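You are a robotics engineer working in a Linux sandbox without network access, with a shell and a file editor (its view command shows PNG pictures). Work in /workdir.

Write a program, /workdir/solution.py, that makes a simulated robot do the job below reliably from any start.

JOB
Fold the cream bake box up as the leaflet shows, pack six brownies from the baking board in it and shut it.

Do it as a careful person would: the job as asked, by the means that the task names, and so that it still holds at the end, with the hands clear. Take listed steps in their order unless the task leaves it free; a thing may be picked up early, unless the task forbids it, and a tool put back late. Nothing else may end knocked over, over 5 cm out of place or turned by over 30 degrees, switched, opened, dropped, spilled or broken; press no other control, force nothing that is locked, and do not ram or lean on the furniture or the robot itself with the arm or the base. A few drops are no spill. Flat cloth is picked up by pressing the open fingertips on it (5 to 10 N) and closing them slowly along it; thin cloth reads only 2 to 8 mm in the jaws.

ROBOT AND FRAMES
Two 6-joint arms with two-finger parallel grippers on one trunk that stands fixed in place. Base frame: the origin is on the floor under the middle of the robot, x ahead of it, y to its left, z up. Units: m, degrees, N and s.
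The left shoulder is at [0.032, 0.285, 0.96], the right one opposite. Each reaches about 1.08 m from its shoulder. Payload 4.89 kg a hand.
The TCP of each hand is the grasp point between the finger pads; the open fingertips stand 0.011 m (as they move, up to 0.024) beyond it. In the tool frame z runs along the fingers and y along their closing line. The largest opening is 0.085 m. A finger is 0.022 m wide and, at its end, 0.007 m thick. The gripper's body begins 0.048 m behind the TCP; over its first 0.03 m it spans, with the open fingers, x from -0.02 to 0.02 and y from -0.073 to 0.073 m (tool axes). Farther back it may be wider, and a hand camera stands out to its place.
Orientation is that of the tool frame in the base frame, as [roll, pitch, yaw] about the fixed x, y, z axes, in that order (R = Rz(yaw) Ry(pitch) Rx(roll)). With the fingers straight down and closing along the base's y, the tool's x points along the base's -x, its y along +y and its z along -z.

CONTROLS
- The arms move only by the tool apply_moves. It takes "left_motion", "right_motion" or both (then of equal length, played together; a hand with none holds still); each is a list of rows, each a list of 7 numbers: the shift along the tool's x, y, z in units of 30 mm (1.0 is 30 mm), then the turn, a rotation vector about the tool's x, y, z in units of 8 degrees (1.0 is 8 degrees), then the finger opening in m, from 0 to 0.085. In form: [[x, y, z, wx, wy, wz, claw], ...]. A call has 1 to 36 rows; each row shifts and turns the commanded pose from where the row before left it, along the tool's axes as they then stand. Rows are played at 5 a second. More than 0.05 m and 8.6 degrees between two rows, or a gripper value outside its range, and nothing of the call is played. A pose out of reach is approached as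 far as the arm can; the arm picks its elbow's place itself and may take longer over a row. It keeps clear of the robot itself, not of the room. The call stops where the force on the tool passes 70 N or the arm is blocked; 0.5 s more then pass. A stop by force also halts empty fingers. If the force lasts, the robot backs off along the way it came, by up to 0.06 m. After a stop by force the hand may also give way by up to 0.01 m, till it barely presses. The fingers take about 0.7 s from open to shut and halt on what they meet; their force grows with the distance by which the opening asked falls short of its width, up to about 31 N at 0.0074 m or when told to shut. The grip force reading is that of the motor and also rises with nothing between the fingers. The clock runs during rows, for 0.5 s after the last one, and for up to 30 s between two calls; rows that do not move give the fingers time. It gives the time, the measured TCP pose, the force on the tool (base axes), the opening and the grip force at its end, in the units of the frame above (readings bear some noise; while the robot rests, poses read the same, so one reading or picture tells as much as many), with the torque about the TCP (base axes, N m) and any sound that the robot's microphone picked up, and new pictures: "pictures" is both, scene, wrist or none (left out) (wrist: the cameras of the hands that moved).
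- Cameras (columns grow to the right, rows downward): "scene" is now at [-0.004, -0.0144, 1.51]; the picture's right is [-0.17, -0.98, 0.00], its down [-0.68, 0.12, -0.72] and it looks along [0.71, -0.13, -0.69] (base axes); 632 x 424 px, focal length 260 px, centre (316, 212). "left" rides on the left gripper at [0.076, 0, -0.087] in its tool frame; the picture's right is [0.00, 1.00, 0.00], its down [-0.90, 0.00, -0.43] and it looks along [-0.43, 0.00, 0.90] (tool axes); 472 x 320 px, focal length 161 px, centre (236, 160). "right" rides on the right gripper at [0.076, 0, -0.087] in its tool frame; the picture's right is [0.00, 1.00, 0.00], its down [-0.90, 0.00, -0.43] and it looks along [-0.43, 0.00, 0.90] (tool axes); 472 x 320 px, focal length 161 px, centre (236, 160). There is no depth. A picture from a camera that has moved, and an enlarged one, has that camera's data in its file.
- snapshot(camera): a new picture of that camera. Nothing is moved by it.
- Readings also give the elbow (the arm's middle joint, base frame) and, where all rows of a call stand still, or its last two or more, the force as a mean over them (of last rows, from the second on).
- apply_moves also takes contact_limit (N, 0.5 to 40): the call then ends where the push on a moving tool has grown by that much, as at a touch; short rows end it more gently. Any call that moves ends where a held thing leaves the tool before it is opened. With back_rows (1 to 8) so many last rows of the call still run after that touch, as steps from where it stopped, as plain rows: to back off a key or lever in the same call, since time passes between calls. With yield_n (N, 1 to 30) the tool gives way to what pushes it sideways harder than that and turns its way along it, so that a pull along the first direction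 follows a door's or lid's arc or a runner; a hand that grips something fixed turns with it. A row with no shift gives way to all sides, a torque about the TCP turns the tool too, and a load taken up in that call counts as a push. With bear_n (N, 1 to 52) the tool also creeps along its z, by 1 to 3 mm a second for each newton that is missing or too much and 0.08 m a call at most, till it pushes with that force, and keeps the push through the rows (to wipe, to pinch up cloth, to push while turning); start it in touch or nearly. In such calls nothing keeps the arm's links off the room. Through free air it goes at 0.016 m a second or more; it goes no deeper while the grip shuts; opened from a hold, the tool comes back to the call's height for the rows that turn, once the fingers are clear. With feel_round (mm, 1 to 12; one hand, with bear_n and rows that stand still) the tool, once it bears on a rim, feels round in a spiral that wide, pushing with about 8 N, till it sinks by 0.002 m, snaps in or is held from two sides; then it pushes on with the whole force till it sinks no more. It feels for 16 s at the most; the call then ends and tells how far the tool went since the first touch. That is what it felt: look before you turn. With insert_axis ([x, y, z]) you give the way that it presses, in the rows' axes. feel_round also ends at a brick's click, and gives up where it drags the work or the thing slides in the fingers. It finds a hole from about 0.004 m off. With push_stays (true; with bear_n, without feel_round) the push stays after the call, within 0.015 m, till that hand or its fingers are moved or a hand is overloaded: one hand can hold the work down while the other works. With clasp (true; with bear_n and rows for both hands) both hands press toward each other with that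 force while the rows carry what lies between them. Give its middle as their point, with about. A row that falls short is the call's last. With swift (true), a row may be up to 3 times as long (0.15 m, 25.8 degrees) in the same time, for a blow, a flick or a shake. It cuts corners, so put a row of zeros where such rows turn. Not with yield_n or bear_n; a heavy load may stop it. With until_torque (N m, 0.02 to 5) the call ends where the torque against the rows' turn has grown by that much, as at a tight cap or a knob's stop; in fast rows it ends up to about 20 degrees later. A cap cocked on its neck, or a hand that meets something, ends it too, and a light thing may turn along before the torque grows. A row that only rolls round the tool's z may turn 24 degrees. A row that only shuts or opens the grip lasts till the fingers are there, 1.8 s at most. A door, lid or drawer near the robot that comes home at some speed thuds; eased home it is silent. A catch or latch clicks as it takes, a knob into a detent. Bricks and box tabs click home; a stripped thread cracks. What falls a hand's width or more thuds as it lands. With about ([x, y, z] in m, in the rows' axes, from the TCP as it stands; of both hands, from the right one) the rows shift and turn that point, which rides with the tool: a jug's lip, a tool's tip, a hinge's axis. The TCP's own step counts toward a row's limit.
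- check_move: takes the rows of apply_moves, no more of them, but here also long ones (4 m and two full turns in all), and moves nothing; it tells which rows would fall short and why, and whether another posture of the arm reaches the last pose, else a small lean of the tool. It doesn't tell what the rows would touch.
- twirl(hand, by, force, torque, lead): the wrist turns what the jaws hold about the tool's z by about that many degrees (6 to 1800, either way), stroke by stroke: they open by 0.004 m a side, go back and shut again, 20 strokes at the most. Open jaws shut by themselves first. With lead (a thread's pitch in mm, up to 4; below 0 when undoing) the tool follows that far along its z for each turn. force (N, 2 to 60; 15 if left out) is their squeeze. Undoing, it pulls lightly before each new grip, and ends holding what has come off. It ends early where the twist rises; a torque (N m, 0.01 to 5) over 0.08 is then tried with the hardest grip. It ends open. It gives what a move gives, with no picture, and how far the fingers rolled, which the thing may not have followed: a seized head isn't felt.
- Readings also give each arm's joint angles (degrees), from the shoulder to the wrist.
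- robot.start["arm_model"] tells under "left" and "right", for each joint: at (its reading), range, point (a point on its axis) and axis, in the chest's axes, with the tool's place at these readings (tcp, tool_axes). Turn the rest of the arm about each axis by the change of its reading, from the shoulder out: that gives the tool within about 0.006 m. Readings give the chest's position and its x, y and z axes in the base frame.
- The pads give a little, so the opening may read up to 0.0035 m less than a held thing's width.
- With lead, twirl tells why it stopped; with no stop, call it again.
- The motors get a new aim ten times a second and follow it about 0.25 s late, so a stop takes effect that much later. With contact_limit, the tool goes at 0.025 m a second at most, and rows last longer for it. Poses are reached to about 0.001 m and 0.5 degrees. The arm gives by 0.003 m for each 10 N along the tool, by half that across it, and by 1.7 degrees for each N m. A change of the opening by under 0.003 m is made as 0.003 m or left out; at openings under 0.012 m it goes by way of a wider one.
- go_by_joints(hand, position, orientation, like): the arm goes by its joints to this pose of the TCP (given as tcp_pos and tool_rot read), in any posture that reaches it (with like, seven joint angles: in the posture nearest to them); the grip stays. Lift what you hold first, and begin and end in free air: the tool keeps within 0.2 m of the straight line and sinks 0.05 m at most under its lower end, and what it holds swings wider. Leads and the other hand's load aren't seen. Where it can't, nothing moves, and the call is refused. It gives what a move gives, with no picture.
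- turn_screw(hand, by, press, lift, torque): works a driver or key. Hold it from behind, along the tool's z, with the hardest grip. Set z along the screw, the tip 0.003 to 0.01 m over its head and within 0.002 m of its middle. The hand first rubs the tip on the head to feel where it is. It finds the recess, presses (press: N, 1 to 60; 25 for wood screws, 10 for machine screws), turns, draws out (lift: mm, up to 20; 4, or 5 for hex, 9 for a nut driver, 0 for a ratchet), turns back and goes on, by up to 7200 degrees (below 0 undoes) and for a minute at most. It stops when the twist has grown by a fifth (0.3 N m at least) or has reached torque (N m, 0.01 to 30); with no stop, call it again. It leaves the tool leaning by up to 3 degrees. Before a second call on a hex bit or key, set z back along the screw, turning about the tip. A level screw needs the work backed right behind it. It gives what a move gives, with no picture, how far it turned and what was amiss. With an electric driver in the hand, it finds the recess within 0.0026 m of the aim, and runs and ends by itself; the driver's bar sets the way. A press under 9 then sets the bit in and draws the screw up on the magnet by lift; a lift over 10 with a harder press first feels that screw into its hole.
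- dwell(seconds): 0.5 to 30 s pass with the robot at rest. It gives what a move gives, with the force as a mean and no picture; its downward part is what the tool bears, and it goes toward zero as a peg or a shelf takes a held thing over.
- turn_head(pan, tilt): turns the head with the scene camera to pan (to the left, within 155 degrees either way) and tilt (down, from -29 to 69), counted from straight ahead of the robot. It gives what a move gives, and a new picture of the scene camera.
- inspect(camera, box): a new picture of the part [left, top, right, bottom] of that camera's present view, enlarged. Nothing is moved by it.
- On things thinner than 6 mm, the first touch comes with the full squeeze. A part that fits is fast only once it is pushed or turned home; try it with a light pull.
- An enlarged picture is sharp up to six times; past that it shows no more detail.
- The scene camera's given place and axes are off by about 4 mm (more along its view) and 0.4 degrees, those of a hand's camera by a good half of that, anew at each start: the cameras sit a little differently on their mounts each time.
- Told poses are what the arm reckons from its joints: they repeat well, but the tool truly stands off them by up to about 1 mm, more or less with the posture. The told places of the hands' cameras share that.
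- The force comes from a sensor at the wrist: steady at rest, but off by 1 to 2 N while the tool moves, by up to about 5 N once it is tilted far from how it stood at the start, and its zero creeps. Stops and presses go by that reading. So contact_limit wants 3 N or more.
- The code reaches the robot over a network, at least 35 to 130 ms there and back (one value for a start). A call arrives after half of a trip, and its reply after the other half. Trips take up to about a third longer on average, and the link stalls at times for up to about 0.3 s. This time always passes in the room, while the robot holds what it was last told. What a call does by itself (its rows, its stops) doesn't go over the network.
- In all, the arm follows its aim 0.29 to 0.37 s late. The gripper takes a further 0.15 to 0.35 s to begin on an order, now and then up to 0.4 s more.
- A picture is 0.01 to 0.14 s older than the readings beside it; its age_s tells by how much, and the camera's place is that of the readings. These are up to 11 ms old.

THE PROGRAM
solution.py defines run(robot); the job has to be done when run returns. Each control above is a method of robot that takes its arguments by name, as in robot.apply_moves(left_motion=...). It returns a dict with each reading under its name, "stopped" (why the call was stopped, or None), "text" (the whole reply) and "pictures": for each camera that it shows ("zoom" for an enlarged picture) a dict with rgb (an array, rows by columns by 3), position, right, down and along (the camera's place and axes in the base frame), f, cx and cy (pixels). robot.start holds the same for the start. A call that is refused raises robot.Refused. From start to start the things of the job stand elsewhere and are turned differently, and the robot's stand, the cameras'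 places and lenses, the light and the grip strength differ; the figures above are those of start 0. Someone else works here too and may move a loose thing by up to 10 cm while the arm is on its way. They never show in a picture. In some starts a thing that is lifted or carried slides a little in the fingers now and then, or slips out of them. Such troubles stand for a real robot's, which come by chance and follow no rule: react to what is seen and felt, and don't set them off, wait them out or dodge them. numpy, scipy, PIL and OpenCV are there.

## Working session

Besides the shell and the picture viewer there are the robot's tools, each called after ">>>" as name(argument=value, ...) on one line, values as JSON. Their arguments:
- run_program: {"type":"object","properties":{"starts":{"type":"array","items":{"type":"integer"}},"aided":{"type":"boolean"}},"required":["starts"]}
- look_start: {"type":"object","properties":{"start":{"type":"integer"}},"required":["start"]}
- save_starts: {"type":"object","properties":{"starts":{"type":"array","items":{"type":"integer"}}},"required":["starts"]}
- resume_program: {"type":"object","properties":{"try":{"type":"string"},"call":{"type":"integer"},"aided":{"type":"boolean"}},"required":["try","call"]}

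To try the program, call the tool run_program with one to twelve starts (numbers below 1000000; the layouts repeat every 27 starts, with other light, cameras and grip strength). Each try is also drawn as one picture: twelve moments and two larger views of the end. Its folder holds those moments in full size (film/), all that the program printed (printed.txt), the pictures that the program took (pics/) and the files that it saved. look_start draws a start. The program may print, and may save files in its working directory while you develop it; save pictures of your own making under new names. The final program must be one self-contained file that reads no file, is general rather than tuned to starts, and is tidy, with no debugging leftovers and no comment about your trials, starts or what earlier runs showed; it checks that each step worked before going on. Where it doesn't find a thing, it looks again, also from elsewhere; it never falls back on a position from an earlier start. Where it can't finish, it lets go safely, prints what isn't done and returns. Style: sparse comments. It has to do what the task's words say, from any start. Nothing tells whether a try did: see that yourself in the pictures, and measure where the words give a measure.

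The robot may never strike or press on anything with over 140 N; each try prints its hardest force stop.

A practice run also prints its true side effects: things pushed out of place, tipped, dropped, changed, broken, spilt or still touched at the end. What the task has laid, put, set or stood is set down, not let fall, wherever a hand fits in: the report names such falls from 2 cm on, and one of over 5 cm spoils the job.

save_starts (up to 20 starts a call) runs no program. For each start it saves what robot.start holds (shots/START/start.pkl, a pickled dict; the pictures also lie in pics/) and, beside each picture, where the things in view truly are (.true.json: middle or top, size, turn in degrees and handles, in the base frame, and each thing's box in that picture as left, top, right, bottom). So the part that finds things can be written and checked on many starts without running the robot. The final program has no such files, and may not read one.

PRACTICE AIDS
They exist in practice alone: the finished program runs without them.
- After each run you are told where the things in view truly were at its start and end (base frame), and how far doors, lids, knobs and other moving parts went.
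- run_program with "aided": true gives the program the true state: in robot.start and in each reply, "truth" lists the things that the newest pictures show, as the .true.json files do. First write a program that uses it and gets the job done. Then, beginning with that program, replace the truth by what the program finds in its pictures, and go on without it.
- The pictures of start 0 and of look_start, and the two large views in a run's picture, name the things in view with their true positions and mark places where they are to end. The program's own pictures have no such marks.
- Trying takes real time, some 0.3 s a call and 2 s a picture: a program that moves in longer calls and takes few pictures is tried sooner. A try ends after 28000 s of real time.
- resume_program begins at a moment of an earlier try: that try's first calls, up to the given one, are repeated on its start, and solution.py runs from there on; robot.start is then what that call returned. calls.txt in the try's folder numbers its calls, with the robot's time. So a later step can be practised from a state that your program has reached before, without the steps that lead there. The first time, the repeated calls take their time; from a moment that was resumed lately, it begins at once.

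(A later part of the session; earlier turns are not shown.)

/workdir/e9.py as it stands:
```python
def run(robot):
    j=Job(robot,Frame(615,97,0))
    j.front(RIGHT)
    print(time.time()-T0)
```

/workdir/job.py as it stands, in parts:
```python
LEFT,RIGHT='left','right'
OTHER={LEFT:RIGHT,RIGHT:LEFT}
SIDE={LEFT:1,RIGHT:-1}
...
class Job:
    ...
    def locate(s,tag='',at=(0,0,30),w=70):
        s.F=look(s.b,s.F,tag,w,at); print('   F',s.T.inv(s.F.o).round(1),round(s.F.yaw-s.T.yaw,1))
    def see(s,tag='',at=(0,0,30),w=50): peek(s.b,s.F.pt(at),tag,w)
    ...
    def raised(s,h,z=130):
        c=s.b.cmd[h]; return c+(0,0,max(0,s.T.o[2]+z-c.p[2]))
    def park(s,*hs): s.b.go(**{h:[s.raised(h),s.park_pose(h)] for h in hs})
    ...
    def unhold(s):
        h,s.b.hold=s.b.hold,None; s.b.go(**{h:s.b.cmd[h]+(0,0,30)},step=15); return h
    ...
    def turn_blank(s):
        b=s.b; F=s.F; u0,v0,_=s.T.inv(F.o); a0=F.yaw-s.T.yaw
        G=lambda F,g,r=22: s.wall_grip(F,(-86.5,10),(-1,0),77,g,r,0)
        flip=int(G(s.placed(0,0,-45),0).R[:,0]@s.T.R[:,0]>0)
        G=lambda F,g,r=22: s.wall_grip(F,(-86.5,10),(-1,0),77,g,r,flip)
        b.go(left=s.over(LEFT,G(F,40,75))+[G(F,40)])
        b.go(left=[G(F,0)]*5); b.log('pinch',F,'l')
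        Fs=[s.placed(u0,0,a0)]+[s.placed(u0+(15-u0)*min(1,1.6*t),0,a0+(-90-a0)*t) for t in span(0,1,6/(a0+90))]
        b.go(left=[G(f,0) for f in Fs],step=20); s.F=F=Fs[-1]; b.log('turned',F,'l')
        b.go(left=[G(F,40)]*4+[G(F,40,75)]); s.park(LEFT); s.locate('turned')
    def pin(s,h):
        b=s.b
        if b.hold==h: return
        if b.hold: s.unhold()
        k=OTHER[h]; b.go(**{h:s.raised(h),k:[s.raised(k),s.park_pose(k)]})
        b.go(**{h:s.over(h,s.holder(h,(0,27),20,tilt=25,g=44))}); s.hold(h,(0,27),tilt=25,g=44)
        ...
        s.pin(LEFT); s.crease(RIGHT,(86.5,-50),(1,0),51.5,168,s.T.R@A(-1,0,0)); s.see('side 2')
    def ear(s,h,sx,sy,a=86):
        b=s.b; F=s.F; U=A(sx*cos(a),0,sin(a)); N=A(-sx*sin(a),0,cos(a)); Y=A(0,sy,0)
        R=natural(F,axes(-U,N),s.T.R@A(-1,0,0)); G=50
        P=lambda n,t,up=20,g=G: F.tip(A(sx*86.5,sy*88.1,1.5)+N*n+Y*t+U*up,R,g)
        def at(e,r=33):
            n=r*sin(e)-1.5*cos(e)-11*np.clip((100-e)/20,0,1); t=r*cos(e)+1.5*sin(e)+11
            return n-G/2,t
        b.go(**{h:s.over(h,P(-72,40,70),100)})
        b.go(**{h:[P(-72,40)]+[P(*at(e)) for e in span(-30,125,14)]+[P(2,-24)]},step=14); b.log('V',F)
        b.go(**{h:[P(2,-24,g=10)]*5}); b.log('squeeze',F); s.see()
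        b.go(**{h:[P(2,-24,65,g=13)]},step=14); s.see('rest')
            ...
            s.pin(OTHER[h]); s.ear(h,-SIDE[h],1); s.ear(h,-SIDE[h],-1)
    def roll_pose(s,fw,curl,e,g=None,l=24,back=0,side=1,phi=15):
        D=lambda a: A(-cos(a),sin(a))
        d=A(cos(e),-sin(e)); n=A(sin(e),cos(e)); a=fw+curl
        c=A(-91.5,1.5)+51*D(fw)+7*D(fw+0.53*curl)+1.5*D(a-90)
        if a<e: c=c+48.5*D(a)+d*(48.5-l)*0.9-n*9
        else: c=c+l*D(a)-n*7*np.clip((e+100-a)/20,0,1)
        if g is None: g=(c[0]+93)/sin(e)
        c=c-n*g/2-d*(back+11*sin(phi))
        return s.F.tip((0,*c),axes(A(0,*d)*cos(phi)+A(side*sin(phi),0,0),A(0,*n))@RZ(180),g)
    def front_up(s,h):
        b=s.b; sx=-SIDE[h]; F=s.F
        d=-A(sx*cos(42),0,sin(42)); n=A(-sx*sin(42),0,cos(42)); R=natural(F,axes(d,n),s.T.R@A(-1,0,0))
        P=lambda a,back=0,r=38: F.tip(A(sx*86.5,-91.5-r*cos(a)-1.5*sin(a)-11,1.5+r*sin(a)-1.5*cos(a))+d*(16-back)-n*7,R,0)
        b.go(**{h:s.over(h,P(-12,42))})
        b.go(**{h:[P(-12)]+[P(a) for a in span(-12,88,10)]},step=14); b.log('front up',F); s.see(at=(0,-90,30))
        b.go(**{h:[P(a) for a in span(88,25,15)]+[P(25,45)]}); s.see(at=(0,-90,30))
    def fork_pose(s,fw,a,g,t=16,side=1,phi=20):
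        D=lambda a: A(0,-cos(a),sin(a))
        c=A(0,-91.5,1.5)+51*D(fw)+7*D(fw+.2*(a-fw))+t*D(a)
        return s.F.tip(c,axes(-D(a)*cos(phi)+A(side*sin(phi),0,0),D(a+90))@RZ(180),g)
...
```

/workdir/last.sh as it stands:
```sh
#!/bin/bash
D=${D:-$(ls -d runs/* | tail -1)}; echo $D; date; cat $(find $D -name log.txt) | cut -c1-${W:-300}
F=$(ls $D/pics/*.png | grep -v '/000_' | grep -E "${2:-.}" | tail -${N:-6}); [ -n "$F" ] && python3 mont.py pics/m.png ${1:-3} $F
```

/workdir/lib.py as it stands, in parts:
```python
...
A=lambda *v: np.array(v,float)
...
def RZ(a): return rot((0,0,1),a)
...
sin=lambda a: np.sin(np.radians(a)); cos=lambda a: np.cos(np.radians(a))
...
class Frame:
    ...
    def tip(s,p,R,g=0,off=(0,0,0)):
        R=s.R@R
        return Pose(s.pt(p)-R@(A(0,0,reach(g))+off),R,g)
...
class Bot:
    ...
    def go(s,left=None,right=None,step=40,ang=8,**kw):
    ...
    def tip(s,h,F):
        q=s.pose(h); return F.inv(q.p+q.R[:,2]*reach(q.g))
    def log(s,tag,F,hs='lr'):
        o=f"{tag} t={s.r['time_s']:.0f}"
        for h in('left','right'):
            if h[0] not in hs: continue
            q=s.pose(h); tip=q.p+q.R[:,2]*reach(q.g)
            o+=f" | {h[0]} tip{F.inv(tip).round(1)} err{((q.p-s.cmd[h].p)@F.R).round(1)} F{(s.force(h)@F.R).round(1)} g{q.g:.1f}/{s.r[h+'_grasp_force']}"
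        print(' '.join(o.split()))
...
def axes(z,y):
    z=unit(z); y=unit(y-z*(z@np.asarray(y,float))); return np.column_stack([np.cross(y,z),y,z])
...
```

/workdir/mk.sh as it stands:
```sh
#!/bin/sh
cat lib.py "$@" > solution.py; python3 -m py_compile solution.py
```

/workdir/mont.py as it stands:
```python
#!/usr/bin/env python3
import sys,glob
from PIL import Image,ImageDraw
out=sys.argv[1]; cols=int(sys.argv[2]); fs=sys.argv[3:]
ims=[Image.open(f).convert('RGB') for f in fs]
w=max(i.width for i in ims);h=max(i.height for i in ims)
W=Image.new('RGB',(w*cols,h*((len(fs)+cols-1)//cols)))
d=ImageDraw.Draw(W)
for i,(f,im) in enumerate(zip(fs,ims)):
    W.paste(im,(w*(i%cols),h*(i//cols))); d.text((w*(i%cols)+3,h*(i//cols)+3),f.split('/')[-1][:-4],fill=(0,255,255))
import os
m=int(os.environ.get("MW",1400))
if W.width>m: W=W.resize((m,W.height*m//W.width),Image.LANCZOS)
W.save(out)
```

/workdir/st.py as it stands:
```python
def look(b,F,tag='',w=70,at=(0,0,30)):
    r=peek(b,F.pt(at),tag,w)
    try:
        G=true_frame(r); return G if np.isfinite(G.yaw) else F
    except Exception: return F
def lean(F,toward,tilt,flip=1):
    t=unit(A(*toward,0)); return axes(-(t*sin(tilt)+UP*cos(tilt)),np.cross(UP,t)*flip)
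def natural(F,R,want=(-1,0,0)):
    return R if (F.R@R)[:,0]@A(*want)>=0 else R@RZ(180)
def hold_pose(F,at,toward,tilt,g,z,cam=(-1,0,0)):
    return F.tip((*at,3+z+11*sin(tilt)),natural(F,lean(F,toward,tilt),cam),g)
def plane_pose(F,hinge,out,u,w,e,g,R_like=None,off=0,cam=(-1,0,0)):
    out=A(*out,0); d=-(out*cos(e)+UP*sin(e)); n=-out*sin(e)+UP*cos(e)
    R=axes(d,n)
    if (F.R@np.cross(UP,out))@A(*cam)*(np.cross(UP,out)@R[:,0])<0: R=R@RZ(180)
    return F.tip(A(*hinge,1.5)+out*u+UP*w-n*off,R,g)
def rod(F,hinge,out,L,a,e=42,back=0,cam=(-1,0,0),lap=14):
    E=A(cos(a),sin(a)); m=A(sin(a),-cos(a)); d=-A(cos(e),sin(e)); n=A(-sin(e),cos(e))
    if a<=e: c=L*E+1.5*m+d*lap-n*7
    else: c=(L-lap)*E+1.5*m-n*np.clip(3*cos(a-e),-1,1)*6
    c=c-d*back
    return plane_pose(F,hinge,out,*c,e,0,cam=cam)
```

>>> run_program(starts=[2], aided=true)

```text
start 2: the program ran to its end; ended at 226 s after 111 calls; force stops 0; side effects: none; picture: runs/020_start2/film.png
truly, at the start (base frame, m): cream bake box middle [0.767, 0.048, 0.741], turned -14.0 degrees; brownie middle [0.909, -0.24, 0.761], turned 155.0 degrees; cream bake box inside top [0.768, 0.05, 0.743], turned -14.0 degrees; brownie middle [0.874, -0.315, 0.761], turned 155.0 degrees; brownie middle [0.77, -0.359, 0.761], turned 158.0 degrees; brownie middle [0.839, -0.39, 0.761], turned 155.0 degrees; brownie middle [0.805, -0.283, 0.761], turned 153.0 degrees; brownie middle [0.839, -0.208, 0.761], turned 151.0 degrees; cream bake box left side middle [0.659, 0.075, 0.741], turned to 0.0 degrees (shut 90.0, open 0.0); cream bake box left back ear middle [0.687, 0.189, 0.741], turned to 0.0 degrees (shut 90.0, open 0.0); cream bake box back wall middle [0.796, 0.162, 0.741], turned to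 -0.0 degrees (shut 90.0, open 0.0); cream bake box left front ear middle [0.63, -0.039, 0.741], turned to -0.0 degrees (shut 90.0, open 0.0); cream bake box left lid wing middle [0.725, 0.299, 0.741], turned to 0.0 degrees (shut 90.0, open 0.0); cream bake box lid middle [0.823, 0.271, 0.741], turned to 0.0 degrees (shut 90.0, open 0.0); cream bake box front wall middle [0.739, -0.065, 0.741], turned to -0.0 degrees (shut 90.0, open 0.0); cream bake box wall top middle [0.732, -0.093, 0.741], turned to -0.0 degrees (shut 90.0, open 0.0)
truly, at the end (base frame, m): cream bake box middle [0.633, 0.099, 0.742], turned -91.0 degrees; brownie middle [0.909, -0.24, 0.761], turned 155.0 degrees; cream bake box inside top [0.634, 0.099, 0.743], turned -91.0 degrees; brownie middle [0.874, -0.315, 0.761], turned 155.0 degrees; brownie middle [0.77, -0.359, 0.761], turned 158.0 degrees; brownie middle [0.839, -0.39, 0.761], turned 155.0 degrees; brownie middle [0.805, -0.283, 0.761], turned 153.0 degrees; brownie middle [0.839, -0.208, 0.761], turned 151.0 degrees; cream bake box left side middle [0.634, 0.187, 0.767], turned to 86.7 degrees (shut 90.0, open 0.0); cream bake box right side middle [0.631, 0.011, 0.767], turned to 86.7 degrees (shut 90.0, open 0.0); cream bake box left front ear middle [0.545, 0.159, 0.769], turned to 88.7 degrees (shut 90.0, open 0.0); cream bake box right front ear middle [0.543, 0.042, 0.769], turned to 88.7 degrees (shut 90.0, open 0.0); cream bake box left back ear middle [0.721, 0.157, 0.769], turned to 91.6 degrees (shut 90.0, open 0.0); cream bake box right back ear middle [0.719, 0.038, 0.769], turned to 91.9 degrees (shut 90.0, open 0.0); baking board middle [0.839, -0.299, 0.745], turned 155.0 degrees; cream bake box inner wall middle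 [0.524, 0.101, 0.805], turned to 71.5 degrees (shut 90.0, open 0.0)
truly, parts that move: cream bake box left side turns from 90 (shut) to 0 (open) degrees: 0 at the start, 0 to 153.3 on the way, 86.7 at the end; cream bake box left back ear turns from 90 (shut) to 0 (open) degrees: 0 at the start, -53.5 to 168.8 on the way, 91.6 at the end; cream bake box back wall turns from 90 (shut) to 0 (open) degrees: -0 at the start, -0.7 to -0 on the way, -0 at the end; cream bake box left front ear turns from 90 (shut) to 0 (open) degrees: -0 at the start, -53.6 to 172 on the way, 88.7 at the end; cream bake box left lid wing turns from 90 (shut) to 0 (open) degrees: 0 at the start, 0 to 0 on the way, 0 at the end; cream bake box lid turns from 90 (shut) to 0 (open) degrees: 0 at the start, 0 to 0 on the way, -0 at the end; cream bake box front wall turns from 90 (shut) to 0 (open) degrees: -0 at the start, -0 to 90.7 on the way, 51.2 at the end; cream bake box wall top turns from 90 (shut) to 0 (open) degrees: -0 at the start, -0 to 26.9 on the way, 12.6 at the end
```

```bash
cd /workdir && W=230 N=16 bash last.sh 4 | sed -E 's/err\[[^]]*\] //; s/box\[/[/'
```

```text
runs/020_start2
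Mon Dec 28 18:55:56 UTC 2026
v 97.0
drag t=7 | l tip[-67.9 63.5 2.8] F[ 2.5 -1. 5. ] g70.8/1.6
  peek dragged [0.708, 0.087, 0.742],-16.0,0 fw=0 iw=0 l=0 lbe=0 lf=0 lfe=0 llw=0 wt=0
   F [93.  -9.9  0. ] -15.3
hold t=16 | l tip[-171.8 273.9 200.4] F[ 0.5 0.1 -0.4] g70.3/0.0 | r tip[30.9 -9.7 7.6] err[ 0.8 0.5 14.4] F[-3.3 0.4 29.8] g72.5/10.2
creased t=26 | l tip[-50.1 -20.3 25.2] F[-12.1 -3.8 16.7] g0.0/29.2 | r tip[32.3 -9.8 7.5] err[ 2.1 0.3 14.4] F[-1.7 0.6 26.5] g72.0/10.4
  peek top [0.711, 0.087, 0.741],-16.0,0 bw=0 fw=0 lbe=-25 lfe=-25 ls=146 rfe=0 rs=0 wt=-0
held t=31 | l tip[-47.3 -20.6 21.5] F[-5.6 -4. 8. ] g0.0/28.9 | r tip[32.3 -9.8 7.4] err[ 2.1 0.3 14.3] F[-2. 0.2 26.7] g72.0/10.4
  peek top [0.711, 0.087, 0.741],-16.0,0 bw=0 fw=0 lbe=-54 lfe=-54 ls=153 rfe=0 rs=0 wt=-0
   ! stopped in row 2 (right hand): the held thing left the tool; the commanded pose is now the measured one
  peek side 1 [0.711, 0.087, 0.742],-16.0,0 fw=0 iw=0 l=-0 lbe=-26 lf=0 lfe=-26 llw=0 wt=-0
   F [ 96. -10.   0.] -15.9
pinch t=46 | l tip[-91.1 10.4 24. ] F[ 0.1 -0.8 0.1] g2.9/30.7
turned t=49 | l tip[-91.5 9.9 23.6] F[ 0.8 -0.6 -0.3] g2.9/30.1
  peek turned [0.629, 0.097, 0.742],-90.0,0 lbe=-27 lfe=-26 ls=77 rbe=0 rfe=0 rlw=0 rs=0
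   F [14.  -0.3  0. ] -90.0
hold t=61 | l tip[-1.1 27.4 7.1] F[ 1.1 -4.3 31.5] g45.6/8.2 | r tip[299.7 -14.5 200.5] err[-0. -0.6 0.4] F[-0.8 0.1 0.2] g70.1/0.1
creased t=70 | l tip[-2.2 27.9 6.9] F[-1.6 -2.7 31.3] g45.1/7.3 | r tip[ 51.8 -49.2 24.1] err[5.7 0.7 8.9] F[14.2 -1.1 16.7] g0.0/28.8
  peek top [0.63, 0.098, 0.741],-90.0,0 bw=-0 fw=-0 lbe=-26 ls=81 rbe=-27 rfe=-27 rs=147 wt=0
held t=75 | l tip[-2.8 28.2 6.9] F[-3.2 -3.2 31.7] g45.6/7.7 | r tip[ 48.4 -48.8 19.7] err[2.3 1.1 4.5] F[4.3 1.3 8.3] g0.0/28.6
  peek top [0.631, 0.099, 0.741],-91.0,0 bw=-0 fw=-0 lbe=-26 ls=81 rbe=-60 rfe=-60 rs=155 wt=0
  peek side 2 [0.631, 0.099, 0.741],-90.0,0 bw=0 fw=-0 lbe=-26 lfe=-26 ls=81 rbe=-31 rfe=-31 rs=90
   ! stopped in row 2 (left hand): the held thing left the tool; the commanded pose is now the measured one
hold t=92 | l tip[-300.3 -14.8 199.7] F[ 0.4 -0. -0.6] g43.2/0.0 | r tip[-0.1 27.9 6.7] err[ 0. 1. 14.8] F[ 1.6 -4.3 28.9] g45.1/7.4
V t=100 | l tip[-85.4 64. 22.2] F[ 0.6 0.5 -0.8] g49.9/0.4 | r tip[-0.3 28.3 6.7] err[-0.2 1.3 14.8] F[ 0.6 -3.3 28.7] g44.9/6.5
squeeze t=102 | l tip[-85.8 63.8 22.2] F[-1. -0.4 -1.2] g10.3/0.4 | r tip[-0.3 28.3 6.8] err[-0.2 1.3 14.9] F[ 0.4 -3.6 28.8] g44.9/6.6
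  peek  [0.631, 0.099, 0.741],-91.0,0 bw=0 fw=-0 lbe=169 ls=86 rbe=-31 rfe=-31 rs=90 wt=0
  peek rest [0.631, 0.099, 0.741],-91.0,0 bw=0 fw=-0 lbe=92 ls=84 rbe=-31 rfe=-31 rs=90 wt=0
V t=112 | l tip[-86.1 -63.8 21.9] F[ 0.9 -1. -0.5] g50.4/0.4 | r tip[-0.2 28.6 6.7] err[-0.1 1.7 14.8] F[-1.1 -2.9 28.9] g44.9/5.8
squeeze t=114 | l tip[-86.8 -63.6 21.7] F[-2.2 -1.8 0.7] g8.4/2.9 | r tip[-0.1 28.7 6.7] err[-0.1 1.8 14.8] F[-1.1 -2.4 28.9] g44.9/5.6
  peek  [0.632, 0.099, 0.741],-91.0,0 bw=0 fw=-0 lbe=92 lfe=172 ls=89 rbe=-31 rs=90 wt=0
  peek rest [0.632, 0.099, 0.741],-90.0,0 bw=0 fw=-0 lbe=92 lfe=94 ls=85 rbe=-31 rs=90 wt=0
   ! stopped in row 2 (right hand): the held thing left the tool; the commanded pose is now the measured one
hold t=130 | l tip[ 0.3 27.8 6.8] F[ 0.8 -4.6 30.4] g45.1/7.4 | r tip[299.4 -14.2 200.9] err[-0.2 -0.3 0.9] F[-0.3 0. 0. ] g43.9/0.1
V t=137 | l tip[ 0.3 28.1 6.7] F[ 0.7 -3.6 30.4] g45.1/7.1 | r tip[86.1 63.9 21.9] err[ 0.2 -0.3 0.3] F[-0.6 1.1 0.2] g50.4/1.0
squeeze t=139 | l tip[ 0.3 28.2 6.7] F[ 0.6 -3.5 30.2] g45.1/7.3 | r tip[86.1 63.8 22.5] err[ 0.2 -0.4 0.9] F[-0.9 0.3 0.2] g10.3/0.5
  peek  [0.632, 0.098, 0.741],-90.0,0 bw=0 fw=-0 lbe=92 lfe=94 ls=85 rbe=171 rs=82 wt=0
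  peek rest [0.632, 0.098, 0.741],-90.0,0 bw=-0 fw=-0 lbe=92 lfe=94 ls=85 rbe=92 rs=81 wt=0
V t=148 | l tip[-0.2 28.7 7.1] F[ 0.7 -2.7 30.4] g45.1/7.3 | r tip[ 85.2 -64.2 21.9] err[-0.7 -0.1 0.3] F[-0.8 -0.9 0.1] g50.4/0.6
squeeze t=150 | l tip[-0.1 28.8 7.1] F[ 0.5 -2.9 30.3] g45.1/6.5 | r tip[ 84.8 -63.6 22.5] err[-1. 0.5 0.9] F[-1.2 0.8 -0.3] g8.4/1.6
  peek  [0.632, 0.098, 0.741],-90.0,0 bw=-0 fw=-0 lbe=92 lfe=94 ls=85 rbe=92 rfe=172 rs=83
  peek rest [0.632, 0.098, 0.741],-90.0,0 bw=0 fw=-0 lbe=92 lfe=94 ls=85 rbe=92 rfe=93 rs=80
   ! stopped in row 2 (left hand): the held thing left the tool; the commanded pose is now the measured one
  peek ears [0.632, 0.098, 0.742],-90.0,0 fw=-0 lbe=92 lfe=94 ls=85 rbe=92 rfe=92 rs=80
   F [16.9  1.3  0. ] -90.6
hold t=167 | l tip[ 0.3 27.8 7. ] F[ 0.4 -5.6 32.8] g45.6/8.7 | r tip[301.7 -14.4 200.4] err[ 0.4 -0.7 0.4] F[-0.6 -0. -0.1] g13.2/0.0
front up t=174 | l tip[-0.3 28.6 6.9] F[-0.3 -3.4 31.7] g45.1/8.0 | r tip[ 79.5 -107.2 23.4] err[ 0.3 -2. -0.1] F[-1.1 -3.1 -0.8] g0.0/26.3
  peek  [0.633, 0.099, 0.741],-91.0,0 bw=0 fw=84 lbe=92 ls=85 rbe=92 rfe=92 rs=80 wt=0
  peek  [0.633, 0.099, 0.741],-91.0,0 bw=0 lbe=92 lfe=94 ls=85 rbe=92 rfe=92 rs=80 wt=0
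  peek ready [0.633, 0.099, 0.741],-91.0,0 bw=0 fw=39 iw=0 lbe=92 ls=85 rbe=92 rs=80 wt=0
fork t=184 | l tip[-0.2 28.7 6.9] F[ 0.1 -3.1 31.7] g45.1/7.4 | r tip[ 0.1 -145.1 54. ] err[ 0.1 -0.4 1. ] F[-0.9 2.3 -1.1] g7.2/0.1
  peek  [0.633, 0.099, 0.741],-91.0,0 bw=0 fw=43 iw=0 lbe=92 ls=85 rbe=92 rfe=92 wt=0
twist (33, 90) t=186 | l tip[-0.1 28.8 6.9] F[ 0.1 -3.1 31.3] g45.1/7.1 | r tip[ -0.3 -139.5 54.4] err[-0.3 -0.4 4.2] F[-1.7 -0.9 4.7] g8.9/4.2
  peek  [0.633, 0.099, 0.741],-91.0,0 bw=-0 fw=39 iw=26 lbe=92 ls=85 rbe=92 rfe=92 wt=14
twist (12, 133) t=189 | l tip[-0.1 28.9 6.9] F[ 0.2 -2.7 31.5] g45.1/7.9 | r tip[ -0.1 -136.4 32.4] err[ 0. -0.3 4.4] F[-3.4 -3.4 5.7] g7.6/0.6
  peek  [0.633, 0.099, 0.741],-91.0,0 fw=28 iw=91 lbe=92 lfe=94 ls=85 rbe=92 rfe=92 wt=13
twist (12, 133) t=195 | l tip[ 0. 29.1 6.9] F[ 0.6 -2.6 31. ] g45.1/7.5 | r tip[ 0.1 -136.2 32.1] err[ 0.2 -0.1 4.1] F[-2.7 -2.7 5.3] g7.6/0.8
  peek  [0.634, 0.099, 0.741],-91.0,0 fw=28 iw=92 lbe=92 lfe=94 ls=85 rbe=92 rfe=92 wt=12
  peek rel [0.634, 0.099, 0.741],-91.0,0 bw=0 fw=38 iw=52 lbe=92 ls=85 rbe=92 rs=80 wt=1
ready t=202 | l tip[ 0.1 29.2 6.9] F[ 0.6 -2.5 31.6] g45.1/7.6 | r tip[ 0.2 -184.7 45.5] err[0.1 0.9 1.2] F[-0.8 2. -0.6] g49.6/0.0
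  peek  [0.634, 0.099, 0.741],-91.0,0 bw=0 fw=38 iw=52 lbe=92 ls=85 rbe=92 rs=80 wt=1
roll (60, 78, 52, 48) t=205 | l tip[ 0.1 29.2 6.9] F[ 0.7 -2.8 31.2] g45.1/7.7 | r tip[ 0. -123.5 56.2] err[ 0. -0.1 1.8] F[-1.3 0.3 0. ] g49.6/0.1
  peek  [0.634, 0.099, 0.741],-91.0,0 fw=66 iw=62 lbe=92 lfe=94 ls=85 rbe=92 rfe=92 wt=3
roll (90, 92, 56) t=208 | l tip[ 0. 29.3 6.9] F[ 1. -2.4 31. ] g45.1/8.1 | r tip[ -0.2 -78.8 52.2] err[-0.1 0.3 2.2] F[-1.2 0.4 1.3] g37.6/0.7
  peek  [0.634, 0.099, 0.741],-91.0,0 fw=91 iw=79 lbe=92 lfe=94 ls=85 rbe=92 rfe=92 wt=7
roll (90, 120, 68) t=210 | l tip[ 0. 29.4 6.9] F[ 0.8 -2.1 31.2] g45.1/6.8 | r tip[ -0.4 -78.4 48.6] err[-0.3 0.7 6.8] F[-0.7 1. 9.3] g32.9/3.2
  peek  [0.634, 0.099, 0.741],-91.0,0 fw=91 iw=96 lbe=92 lfe=94 ls=85 rbe=92 rfe=93 wt=9
roll (90, 150, 82) t=212 | l tip[-0. 29.3 6.9] F[ 0.7 -2.5 31.2] g45.1/7.1 | r tip[ -0.7 -79.2 43.7] err[-0.6 3. 8.5] F[ 0.6 4. 12.9] g24.4/11.9
  peek  [0.634, 0.099, 0.741],-91.0,0 fw=90 iw=115 lbe=92 lfe=92 ls=85 rbe=92 rfe=90 wt=13
roll (90, 175, 90) t=214 | l tip[ 0.1 29.3 7.1] F[ 1.8 -3.1 31.7] g45.1/7.3 | r tip[ -0.6 -81.9 41.1] err[-0.5 4.5 9.7] F[-2.2 8.9 13.7] g19.6/26.9
  peek  [0.634, 0.099, 0.742],-91.0,0 fw=90 iw=120 lbe=92 lfe=90 ls=86 rbe=92 rfe=90 wt=22
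roll (90, 180, 90, 6) t=216 | l tip[-0. 29.3 7.1] F[ 1.5 -2.4 30.6] g45.1/8.1 | r tip[ -0.8 -83.5 40.2] err[-0.5 2.3 9.5] F[ 0.5 1.8 15.2] g15.6/27.5
  peek  [0.634, 0.099, 0.742],-91.0,0 fw=90 iw=126 lbe=92 lfe=90 ls=86 rbe=92 rfe=90 wt=27
  peek rel [0.633, 0.099, 0.741],-91.0,0 bw=-0 fw=51 iw=72 lbe=92 ls=87 rbe=92 rfe=89 wt=13
   ! stopped in row 2 (left hand): the held thing left the tool; the commanded pose is now the measured one
  peek front [0.633, 0.099, 0.742],-91.0,0 iw=72 lbe=92 lfe=89 ls=87 rbe=92 rfe=89 rs=87
   F [17.7  1.7  0. ] -91.0
300.1884775161743
```

```bash
cd /workdir
grep -n "" runs/020_start2/calls.txt | sed -n 70,82p | cut -d: -f2
python3 - <<'E'
s=open('job.py').read()
i=s.index("    def roll_pose(s"); k=s.index("    def front_up(s")
s=s[:i]+'''    def roll_pose(s,fw,wt,iw,e,l,g=None,back=0,side=1,phi=15):
        D=lambda a: A(-cos(a),sin(a))
        d=A(cos(e),-sin(e)); n=A(sin(e),cos(e)); a=fw+wt+iw
        c=A(-91.5,1.5)+51*D(fw)+7*D(fw+wt)+1.5*D(a-90)+l*D(a)-n*7*np.clip((e+100-a)/20,0,1)
        if g is None: g=(c[0]+93)/sin(e)
        c=c-n*g/2-d*(back+11*sin(phi))
        return s.F.tip((0,*c),axes(A(0,*d)*cos(phi)+A(side*sin(phi),0,0),A(0,*n))@RZ(180),g)
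'''+s[k:]
i=s.index("    def fork_pose(s")
s=s[:i]+'''    def fork_pose(s,fw,a,g,t,side=1,phi=20):
        D=lambda a: A(0,-cos(a),sin(a))
        c=A(0,-91.5,1.5)+51*D(fw)+(t+11*sin(phi))*D(a)
        return s.F.tip(c,axes(-D(a)*cos(phi)+A(side*sin(phi),0,0),D(a+90))@RZ(180),g)
    def front(s,h):
        b=s.b; k=OTHER[h]; see=lambda t='': s.see(t,at=(0,-90,30))
        s.pin(k); s.front_up(h)
        K=lambda *a,**k: s.fork_pose(*a,side=SIDE[h],**k)
        b.go(**{h:[s.raised(h,110),K(44,44,60,72)]})
        b.go(**{h:[K(44,44,60,20)]+[K(44,44,8,20)]*4+[K(44,44,8,-2)]},step=14); b.log('fork',s.F); see()
        for path in([(42,60,8,-2),(39,75,8,-1),(36,90,8,1)],[(32,105,8,3),(29,120,8,3),(26,133,8,3)],[(26,133,8,3)]*20):
            b.go(**{h:[K(*p) for p in path]},step=10,ang=6); b.log(f'twist {path[-1]}',s.F); see()
        b.go(**{h:[K(30,115,8,5),K(35,98,30,8),K(35,98,50,20),K(35,98,50,75)]},step=14); see('rel')
        P=lambda *a,**k: s.roll_pose(*a,side=SIDE[h],**k)
        q=P(25,52,2,52,24,48,back=15)
        b.go(**{h:[q+s.F.R@A(0,0,70),q]}); b.log('ready',s.F); see()
        for path in([(25,52,2,52,24,48),(40,58,2,52,24,48),(55,64,3,52,24,48),(68,70,4,52,24,46)],[(80,76,5,54,24,44),(90,84,8,56,26)],
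                    [(90,90,15,62,28),(90,90,30,68,30)],[(90,90,45,75,32),(90,90,60,82,34)],[(90,90,75,88,34),(90,90,85,90,34)],[(90,90,90,90,34,6)]*4,[(90,90,90,90,38,0)]*4):
            b.go(**{h:[P(*p) for p in path]},step=8,ang=4); b.log(f'roll {path[-1]}',s.F); see()
        b.go(**{h:[P(90,90,90,90,34,30)]*4+[P(90,90,90,90,34,30,back=60)]}); see('rel')
        s.unhold(); s.park(LEFT,RIGHT); s.locate('front')
'''
s=s.replace("(-1,0),77,g","(-1,0),88,g").replace("def ear(s,h,sx,sy,a=86)","def ear(s,h,sx,sy,a=88)")
open('job.py','w').write(s)
E
sh mk.sh st.py job.py e9.py
```

```text
70 159.7 s apply_moves
71 159.8 s inspect
72 161.0 s apply_moves
73 165.0 s apply_moves
74 167.3 s apply_moves
75 170.5 s apply_moves
76 174.1 s apply_moves
77 174.2 s inspect
78 176.4 s apply_moves
79 176.6 s inspect
80 181.0 s apply_moves
81 181.1 s inspect
82 183.5 s apply_moves
```

>>> resume_program(try="020_start2", call=71, aided=true)

```text
start 2: the program ran to its end; ended at 227 s after 43 calls; force stops 0; side effects: none; picture: runs/021_start2/film.png
truly, at the start (base frame, m): cream bake box middle [0.767, 0.048, 0.741], turned -14.0 degrees; brownie middle [0.909, -0.24, 0.761], turned 155.0 degrees; cream bake box inside top [0.768, 0.05, 0.743], turned -14.0 degrees; brownie middle [0.874, -0.315, 0.761], turned 155.0 degrees; brownie middle [0.77, -0.359, 0.761], turned 158.0 degrees; brownie middle [0.839, -0.39, 0.761], turned 155.0 degrees; brownie middle [0.805, -0.283, 0.761], turned 153.0 degrees; brownie middle [0.839, -0.208, 0.761], turned 151.0 degrees; cream bake box left side middle [0.659, 0.075, 0.741], turned to 0.0 degrees (shut 90.0, open 0.0); cream bake box left back ear middle [0.687, 0.189, 0.741], turned to 0.0 degrees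 (shut 90.0, open 0.0); cream bake box back wall middle [0.796, 0.162, 0.741], turned to -0.0 degrees (shut 90.0, open 0.0); cream bake box left front ear middle [0.63, -0.039, 0.741], turned to -0.0 degrees (shut 90.0, open 0.0); cream bake box left lid wing middle [0.725, 0.299, 0.741], turned to 0.0 degrees (shut 90.0, open 0.0); cream bake box lid middle [0.823, 0.271, 0.741], turned to 0.0 degrees (shut 90.0, open 0.0); cream bake box front wall middle [0.739, -0.065, 0.741], turned to -0.0 degrees (shut 90.0, open 0.0); cream bake box wall top middle [0.732, -0.093, 0.741], turned to -0.0 degrees (shut 90.0, open 0.0)
truly, at the end (base frame, m): cream bake box middle [0.631, 0.099, 0.742], turned -91.0 degrees; brownie middle [0.909, -0.24, 0.761], turned 155.0 degrees; cream bake box inside top [0.633, 0.099, 0.743], turned -91.0 degrees; brownie middle [0.874, -0.315, 0.761], turned 155.0 degrees; brownie middle [0.77, -0.359, 0.761], turned 158.0 degrees; brownie middle [0.839, -0.39, 0.761], turned 155.0 degrees; brownie middle [0.805, -0.283, 0.761], turned 153.0 degrees; brownie middle [0.839, -0.208, 0.761], turned 151.0 degrees; cream bake box left side middle [0.633, 0.186, 0.767], turned to 89.7 degrees (shut 90.0, open 0.0); cream bake box right side middle [0.63, 0.013, 0.767], turned to 90.9 degrees (shut 90.0, open 0.0); cream bake box left front ear middle [0.544, 0.158, 0.767], turned to 89.4 degrees (shut 90.0, open 0.0); cream bake box right front ear middle [0.542, 0.044, 0.767], turned to 89.5 degrees (shut 90.0, open 0.0); cream bake box left back ear middle [0.72, 0.156, 0.767], turned to 91.6 degrees (shut 90.0, open 0.0); baking board middle [0.839, -0.299, 0.745], turned 155.0 degrees; cream bake box right back ear middle [0.718, 0.04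, 0.767], turned to 91.9 degrees (shut 90.0, open 0.0); cream bake box inner wall middle [0.53, 0.101, 0.803], turned to 35.9 degrees (shut 90.0, open 0.0)
truly, parts that move: cream bake box left side turns from 90 (shut) to 0 (open) degrees: 0 at the start, 0 to 153.3 on the way, 89.7 at the end; cream bake box left back ear turns from 90 (shut) to 0 (open) degrees: 0 at the start, -53.5 to 168.8 on the way, 91.6 at the end; cream bake box back wall turns from 90 (shut) to 0 (open) degrees: -0 at the start, -0.7 to -0 on the way, -0 at the end; cream bake box left front ear turns from 90 (shut) to 0 (open) degrees: -0 at the start, -53.6 to 172 on the way, 89.4 at the end; cream bake box left lid wing turns from 90 (shut) to 0 (open) degrees: 0 at the start, 0 to 0 on the way, 0 at the end; cream bake box lid turns from 90 (shut) to 0 (open) degrees: 0 at the start, 0 to 0 on the way, -0 at the end; cream bake box front wall turns from 90 (shut) to 0 (open) degrees: -0 at the start, -0 to 90.8 on the way, 50.9 at the end; cream bake box wall top turns from 90 (shut) to 0 (open) degrees: -0 at the start, -0 to 98 on the way, 56 at the end
```

```bash
cd /workdir && W=260 N=16 bash last.sh 4 | sed -E 's/\| l tip[^|]*//; s/box\[/[/'
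```

```text
runs/021_start2
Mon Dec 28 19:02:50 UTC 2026
hold t=168 | r tip[302.1 -15. 201.1] err[ 0.8 -1.3 1.1] F[-0.3 -0. -0.5] g13.2/0.1
front up t=174 | r tip[ 79.5 -107.6 23.6] err[ 0.2 -2.3 0.2] F[-1.1 -3. 0. ] g0.0/26.3
  peek  [0.633, 0.099, 0.741],-91.0,0 bw=0 fw=84 lbe=92 ls=85 rbe=92 rfe=92 rs=80 wt=0
  peek  [0.633, 0.099, 0.741],-91.0,0 bw=0 lbe=92 lfe=94 ls=85 rbe=92 rfe=92 rs=80 wt=0
fork t=185 | r tip[ -0.5 -130.2 38.8] err[-0.6 -0.8 0.7] F[-1. 1.8 -0.5] g7.2/0.3
  peek  [0.633, 0.099, 0.741],-91.0,0 bw=0 fw=42 iw=0 lbe=92 ls=85 rbe=92 rfe=92 wt=0
twist (36, 90, 8, 1) t=188 | r tip[ -0.4 -132.2 37.8] err[-0.4 0.5 1.6] F[-2.8 2.4 1.2] g8.4/3.7
  peek  [0.633, 0.099, 0.741],-91.0,0 fw=41 iw=14 lbe=92 lfe=94 ls=85 rbe=92 rfe=92 wt=28
twist (26, 133, 8, 3) t=191 | r tip[ -0.2 -133.4 31.4] err[-0.2 -0.7 2.6] F[-3.4 -2.7 5.8] g7.2/0.3
  peek  [0.633, 0.099, 0.741],-91.0,0 fw=28 iw=11 lbe=92 lfe=94 ls=85 rbe=92 rfe=92 wt=88
twist (26, 133, 8, 3) t=196 | r tip[ -0. -133.6 31.6] err[ 0. -0.9 2.8] F[-3.2 -2.2 5.1] g7.6/0.4
  peek  [0.633, 0.099, 0.741],-91.0,0 fw=28 iw=10 lbe=92 lfe=94 ls=85 rbe=92 rfe=92 wt=89
  peek rel [0.634, 0.099, 0.741],-91.0,0 bw=0 fw=38 iw=1 lbe=92 ls=85 rbe=92 rs=80 wt=50
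ready t=201 | r tip[ -0. -180.7 49.2] err[-0.1 0.3 0.9] F[-0.8 2. -0.4] g49.9/0.1
  peek  [0.634, 0.099, 0.741],-91.0,0 bw=0 fw=38 iw=1 lbe=92 ls=85 rbe=92 rs=80 wt=50
roll (68, 70, 4, 52, 24, 46) t=204 | r tip[ -0.5 -110.7 56.4] err[-0.4 -0.7 1.1] F[-1.1 0.3 -0.3] g45.6/0.1
  peek  [0.634, 0.099, 0.741],-91.0,0 fw=71 iw=2 lbe=92 lfe=94 ls=85 rbe=92 rfe=92 wt=62
roll (90, 84, 8, 56, 26) t=207 | r tip[ -0.6 -78.4 46.5] err[-0.6 -1.2 1.8] F[ 0. -1.7 3.7] g42.4/1.6
  peek  [0.634, 0.099, 0.741],-91.0,0 fw=91 iw=9 lbe=92 lfe=98 ls=87 rbe=92 rfe=106 wt=76
roll (90, 90, 30, 68, 30) t=208 | r tip[ -1. -76.2 42. ] err[-1. 0. 7.4] F[-0.7 -0.8 12.4] g39.6/3.9
  peek  [0.634, 0.099, 0.741],-91.0,0 fw=91 iw=14 lbe=92 lfe=98 ls=90 rbe=92 rfe=104 wt=89
   ! stopped in row 4 (right hand): the held thing left the tool; the commanded pose is now the measured one
roll (90, 90, 60, 82, 34) t=212 | r tip[ -0.3 -79.6 26.7] err[-0.3 0.2 1.9] F[-2.9 3.3 3.6] g28.3/2.0
  peek  [0.634, 0.099, 0.741],-91.0,0 fw=90 iw=48 lbe=92 lfe=91 ls=90 rbe=92 rfe=92 wt=98
roll (90, 90, 85, 90, 34) t=214 | r tip[ -0.1 -82. 25.2] err[-0.1 4. 3.4] F[-4.1 12.5 4.7] g19.6/35.9
  peek  [0.634, 0.099, 0.741],-91.0,0 fw=89 iw=63 lbe=92 lfe=90 ls=90 rbe=92 rfe=90 wt=97
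roll (90, 90, 90, 90, 34, 6) t=215 | r tip[ -0.1 -82.3 25.2] err[-0.1 3.2 3.7] F[-3.6 10.9 7.1] g19.6/35.9
  peek  [0.634, 0.099, 0.741],-91.0,0 fw=89 iw=64 lbe=92 lfe=90 ls=90 rbe=92 rfe=90 wt=96
roll (90, 90, 90, 90, 38, 0) t=217 | r tip[ -0.2 -82.3 25.2] err[-0.3 0.2 7.9] F[ 0.3 -1.8 17.8] g19.6/35.2
  peek  [0.634, 0.099, 0.741],-91.0,0 fw=89 iw=65 lbe=92 lfe=90 ls=90 rbe=92 rfe=90 wt=95
  peek rel [0.631, 0.099, 0.741],-91.0,0 bw=-0 fw=51 iw=36 lbe=92 ls=90 rbe=92 rfe=90 wt=56
   ! stopped in row 2 (left hand): the held thing left the tool; the commanded pose is now the measured one
  peek front [0.631, 0.099, 0.742],-91.0,0 iw=36 lbe=92 lfe=89 ls=90 rbe=92 rfe=90 rs=91
   F [16.3  2.3  0. ] -91.0
319.58135962486267
```

```bash
cd /workdir
python3 - <<'E'
s=open('job.py').read()
s=s.replace("[(90,90,45,75,32),(90,90,60,82,34)],[(90,90,75,88,34),(90,90,85,90,34)],[(90,90,90,90,34,6)]*4,[(90,90,90,90,38,0)]*4):",
"[(90,90,45,78,36),(90,90,58,90,42)],[(90,88,68,98,45)]*2,[(90,84,84,100,45),(90,80,95,100,45)],[(90,80,100,100,45,0)]*5,[(90,90,90,90,45,0)]*4):")
s=s.replace(",[(26,133,8,3)]*20):","):").replace("[(32,105,8,3),(29,120,8,3),(26,133,8,3)]","[(32,105,8,3),(29,120,8,3)]+[(26,133,8,3)]*16")
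open('job.py','w').write(s)
E
sh mk.sh st.py job.py e9.py
```

```text
(no output)
```

>>> resume_program(try="020_start2", call=71, aided=true)

```text
start 2: the program ran to its end; ended at 228 s after 43 calls; force stops 0; side effects: none; picture: runs/022_start2/film.png
truly, at the start (base frame, m): cream bake box middle [0.767, 0.048, 0.741], turned -14.0 degrees; brownie middle [0.909, -0.24, 0.761], turned 155.0 degrees; cream bake box inside top [0.768, 0.05, 0.743], turned -14.0 degrees; brownie middle [0.874, -0.315, 0.761], turned 155.0 degrees; brownie middle [0.77, -0.359, 0.761], turned 158.0 degrees; brownie middle [0.839, -0.39, 0.761], turned 155.0 degrees; brownie middle [0.805, -0.283, 0.761], turned 153.0 degrees; brownie middle [0.839, -0.208, 0.761], turned 151.0 degrees; cream bake box left side middle [0.659, 0.075, 0.741], turned to 0.0 degrees (shut 90.0, open 0.0); cream bake box left back ear middle [0.687, 0.189, 0.741], turned to 0.0 degrees (shut 90.0, open 0.0); cream bake box back wall middle [0.796, 0.162, 0.741], turned to -0.0 degrees (shut 90.0, open 0.0); cream bake box left front ear middle [0.63, -0.039, 0.741], turned to -0.0 degrees (shut 90.0, open 0.0); cream bake box left lid wing middle [0.725, 0.299, 0.741], turned to 0.0 degrees (shut 90.0, open 0.0); cream bake box lid middle [0.823, 0.271, 0.741], turned to 0.0 degrees (shut 90.0, open 0.0); cream bake box front wall middle [0.739, -0.065, 0.741], turned to -0.0 degrees (shut 90.0, open 0.0); cream bake box wall top middle [0.732, -0.093, 0.741], turned to -0.0 degrees (shut 90.0, open 0.0)
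truly, at the end (base frame, m): cream bake box middle [0.633, 0.099, 0.741], turned -91.0 degrees; brownie middle [0.909, -0.24, 0.761], turned 155.0 degrees; cream bake box inside top [0.634, 0.099, 0.743], turned -91.0 degrees; brownie middle [0.874, -0.315, 0.761], turned 155.0 degrees; brownie middle [0.77, -0.359, 0.761], turned 158.0 degrees; brownie middle [0.839, -0.39, 0.761], turned 155.0 degrees; brownie middle [0.805, -0.283, 0.761], turned 153.0 degrees; brownie middle [0.839, -0.208, 0.761], turned 151.0 degrees; cream bake box left side middle [0.634, 0.185, 0.767], turned to 90.5 degrees (shut 90.0, open 0.0); cream bake box right side middle [0.631, 0.013, 0.767], turned to 91.4 degrees (shut 90.0, open 0.0); cream bake box left front ear middle [0.545, 0.157, 0.767], turned to 89.6 degrees (shut 90.0, open 0.0); cream bake box right front ear middle [0.543, 0.044, 0.766], turned to 89.6 degrees (shut 90.0, open 0.0); cream bake box left back ear middle [0.721, 0.155, 0.767], turned to 91.5 degrees (shut 90.0, open 0.0); baking board middle [0.839, -0.299, 0.745], turned 155.0 degrees; cream bake box right back ear middle [0.719, 0.04, 0.766], turned to 91.9 degrees (shut 90.0, open 0.0); cream bake box wall top middle [0.544, 0.1, 0.793], turned to 77.0 degrees (shut 90.0, open 0.0)
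truly, parts that move: cream bake box left side turns from 90 (shut) to 0 (open) degrees: 0 at the start, 0 to 90.5 on the way, 90.5 at the end; cream bake box left back ear turns from 90 (shut) to 0 (open) degrees: 0 at the start, 0 to 91.6 on the way, 91.5 at the end; cream bake box back wall turns from 90 (shut) to 0 (open) degrees: -0 at the start, -0 to -0 on the way, 0 at the end; cream bake box left front ear turns from 90 (shut) to 0 (open) degrees: -0 at the start, -0 to 97.5 on the way, 89.6 at the end; cream bake box left lid wing turns from 90 (shut) to 0 (open) degrees: 0 at the start, 0 to 0 on the way, 0 at the end; cream bake box lid turns from 90 (shut) to 0 (open) degrees: 0 at the start, 0 to 0 on the way, 0 at the end; cream bake box front wall turns from 90 (shut) to 0 (open) degrees: -0 at the start, -0 to 90.8 on the way, 89.6 at the end; cream bake box wall top turns from 90 (shut) to 0 (open) degrees: -0 at the start, -0 to 98.3 on the way, 77 at the end
```

```bash
cd /workdir && W=260 N=16 bash last.sh 4 | sed -E 's/\| l tip[^|]*//; s/box\[/[/' | tail -28
```

```text
  peek  [0.633, 0.099, 0.741],-91.0,0 fw=41 iw=14 lbe=92 lfe=94 ls=85 rbe=92 rfe=92 wt=28
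twist (26, 133, 8, 3) t=194 | r tip[ -0.3 -133.8 31.1] err[-0.3 -1. 2.3] F[-3.3 -2.6 5.7] g7.6/0.4
  peek  [0.633, 0.099, 0.741],-91.0,0 fw=28 iw=10 lbe=92 lfe=94 ls=85 rbe=92 rfe=92 wt=89
  peek rel [0.633, 0.099, 0.741],-91.0,0 bw=0 fw=38 iw=1 lbe=92 ls=85 rbe=92 rs=80 wt=49
ready t=199 | r tip[ -0. -180.5 49. ] err[-0.1 0.4 0.6] F[-0.6 1.6 -0.6] g49.9/0.1
  peek  [0.633, 0.099, 0.741],-91.0,0 bw=0 fw=38 iw=1 lbe=92 ls=85 rbe=92 rs=80 wt=49
roll (68, 70, 4, 52, 24, 46) t=202 | r tip[ -0.2 -110.6 56.2] err[-0.2 -0.6 0.9] F[-1.1 -0.1 -0.9] g45.6/0.1
  peek  [0.633, 0.099, 0.741],-91.0,0 fw=72 iw=2 lbe=92 lfe=94 ls=85 rbe=92 rfe=92 wt=60
roll (90, 84, 8, 56, 26) t=204 | r tip[ -0.2 -78.8 47.4] err[-0.2 -1.5 2.7] F[-0.7 -1.6 3.7] g42.4/0.9
  peek  [0.633, 0.099, 0.741],-91.0,0 fw=91 iw=9 lbe=92 lfe=98 ls=87 rbe=92 rfe=105 wt=75
roll (90, 90, 30, 68, 30) t=207 | r tip[ -0.9 -76.3 41.6] err[-0.9 -0.1 7. ] F[-2.5 -0.7 10.9] g39.6/2.3
  peek  [0.634, 0.099, 0.741],-91.0,0 fw=91 iw=14 lbe=92 lfe=97 ls=90 rbe=92 rfe=103 wt=90
   ! stopped in row 6 (right hand): the held thing left the tool; the commanded pose is now the measured one
roll (90, 90, 58, 90, 42) t=211 | r tip[ 0.1 -77.6 21.4] err[ 0.1 -0.8 0.7] F[-0.5 2.1 4.2] g33.6/1.5
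  peek  [0.634, 0.099, 0.741],-91.0,0 fw=90 iw=47 lbe=92 lfe=92 ls=90 rbe=92 rfe=92 wt=98
roll (90, 88, 68, 98, 45) t=212 | r tip[ 0.2 -80.4 18. ] err[ 0.2 -1.9 0.9] F[-1.8 -1.5 4.8] g30.0/3.3
  peek  [0.634, 0.099, 0.741],-91.0,0 fw=90 iw=58 lbe=92 lfe=92 ls=90 rbe=92 rfe=92 wt=98
roll (90, 80, 95, 100, 45) t=214 | r tip[ 0.4 -84.6 18.5] err[0.4 0.2 5.4] F[ 1.6 -4.3 14. ] g20.8/29.3
  peek  [0.634, 0.099, 0.741],-91.0,0 fw=91 iw=102 lbe=92 lfe=92 ls=90 rbe=92 rfe=92 wt=70
roll (90, 80, 100, 100, 45, 0) t=216 | r tip[ -0.5 -87.4 17.5] err[-0.4 -5.2 6.2] F[ 0.7 -16.9 17.5] g15.1/34.1
  peek  [0.635, 0.099, 0.741],-91.0,0 fw=90 iw=110 lbe=92 lfe=90 ls=90 rbe=92 rfe=90 wt=70
roll (90, 90, 90, 90, 45, 0) t=218 | r tip[ -0.6 -85. 16.1] err[-0.4 -2. 5.9] F[-2.5 -2.2 15.4] g9.2/30.5
  peek  [0.635, 0.099, 0.741],-91.0,0 fw=90 iw=107 lbe=92 lfe=90 ls=90 rbe=92 rfe=90 wt=73
  peek rel [0.633, 0.099, 0.741],-91.0,0 bw=0 fw=90 iw=103 lbe=92 ls=90 rbe=92 rfe=90 wt=76
   ! stopped in row 2 (left hand): the held thing left the tool; the commanded pose is now the measured one
  peek front [0.633, 0.099, 0.741],-91.0,0 lbe=92 lfe=90 ls=90 rbe=92 rfe=90 rs=91 wt=77
   F [17.7  1.7  0. ] -91.0
118.57532215118408
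```

```bash
cd /workdir
N=6 bash last.sh 3 >/dev/null; tail -5 runs/022_start2/calls.txt; grep -il "sound\|click" runs/022_start2/*.txt
```

```text
110 220.6 s inspect
111 221.8 s apply_moves
112 222.8 s apply_moves
113 227.6 s apply_moves
114 227.7 s inspect
```

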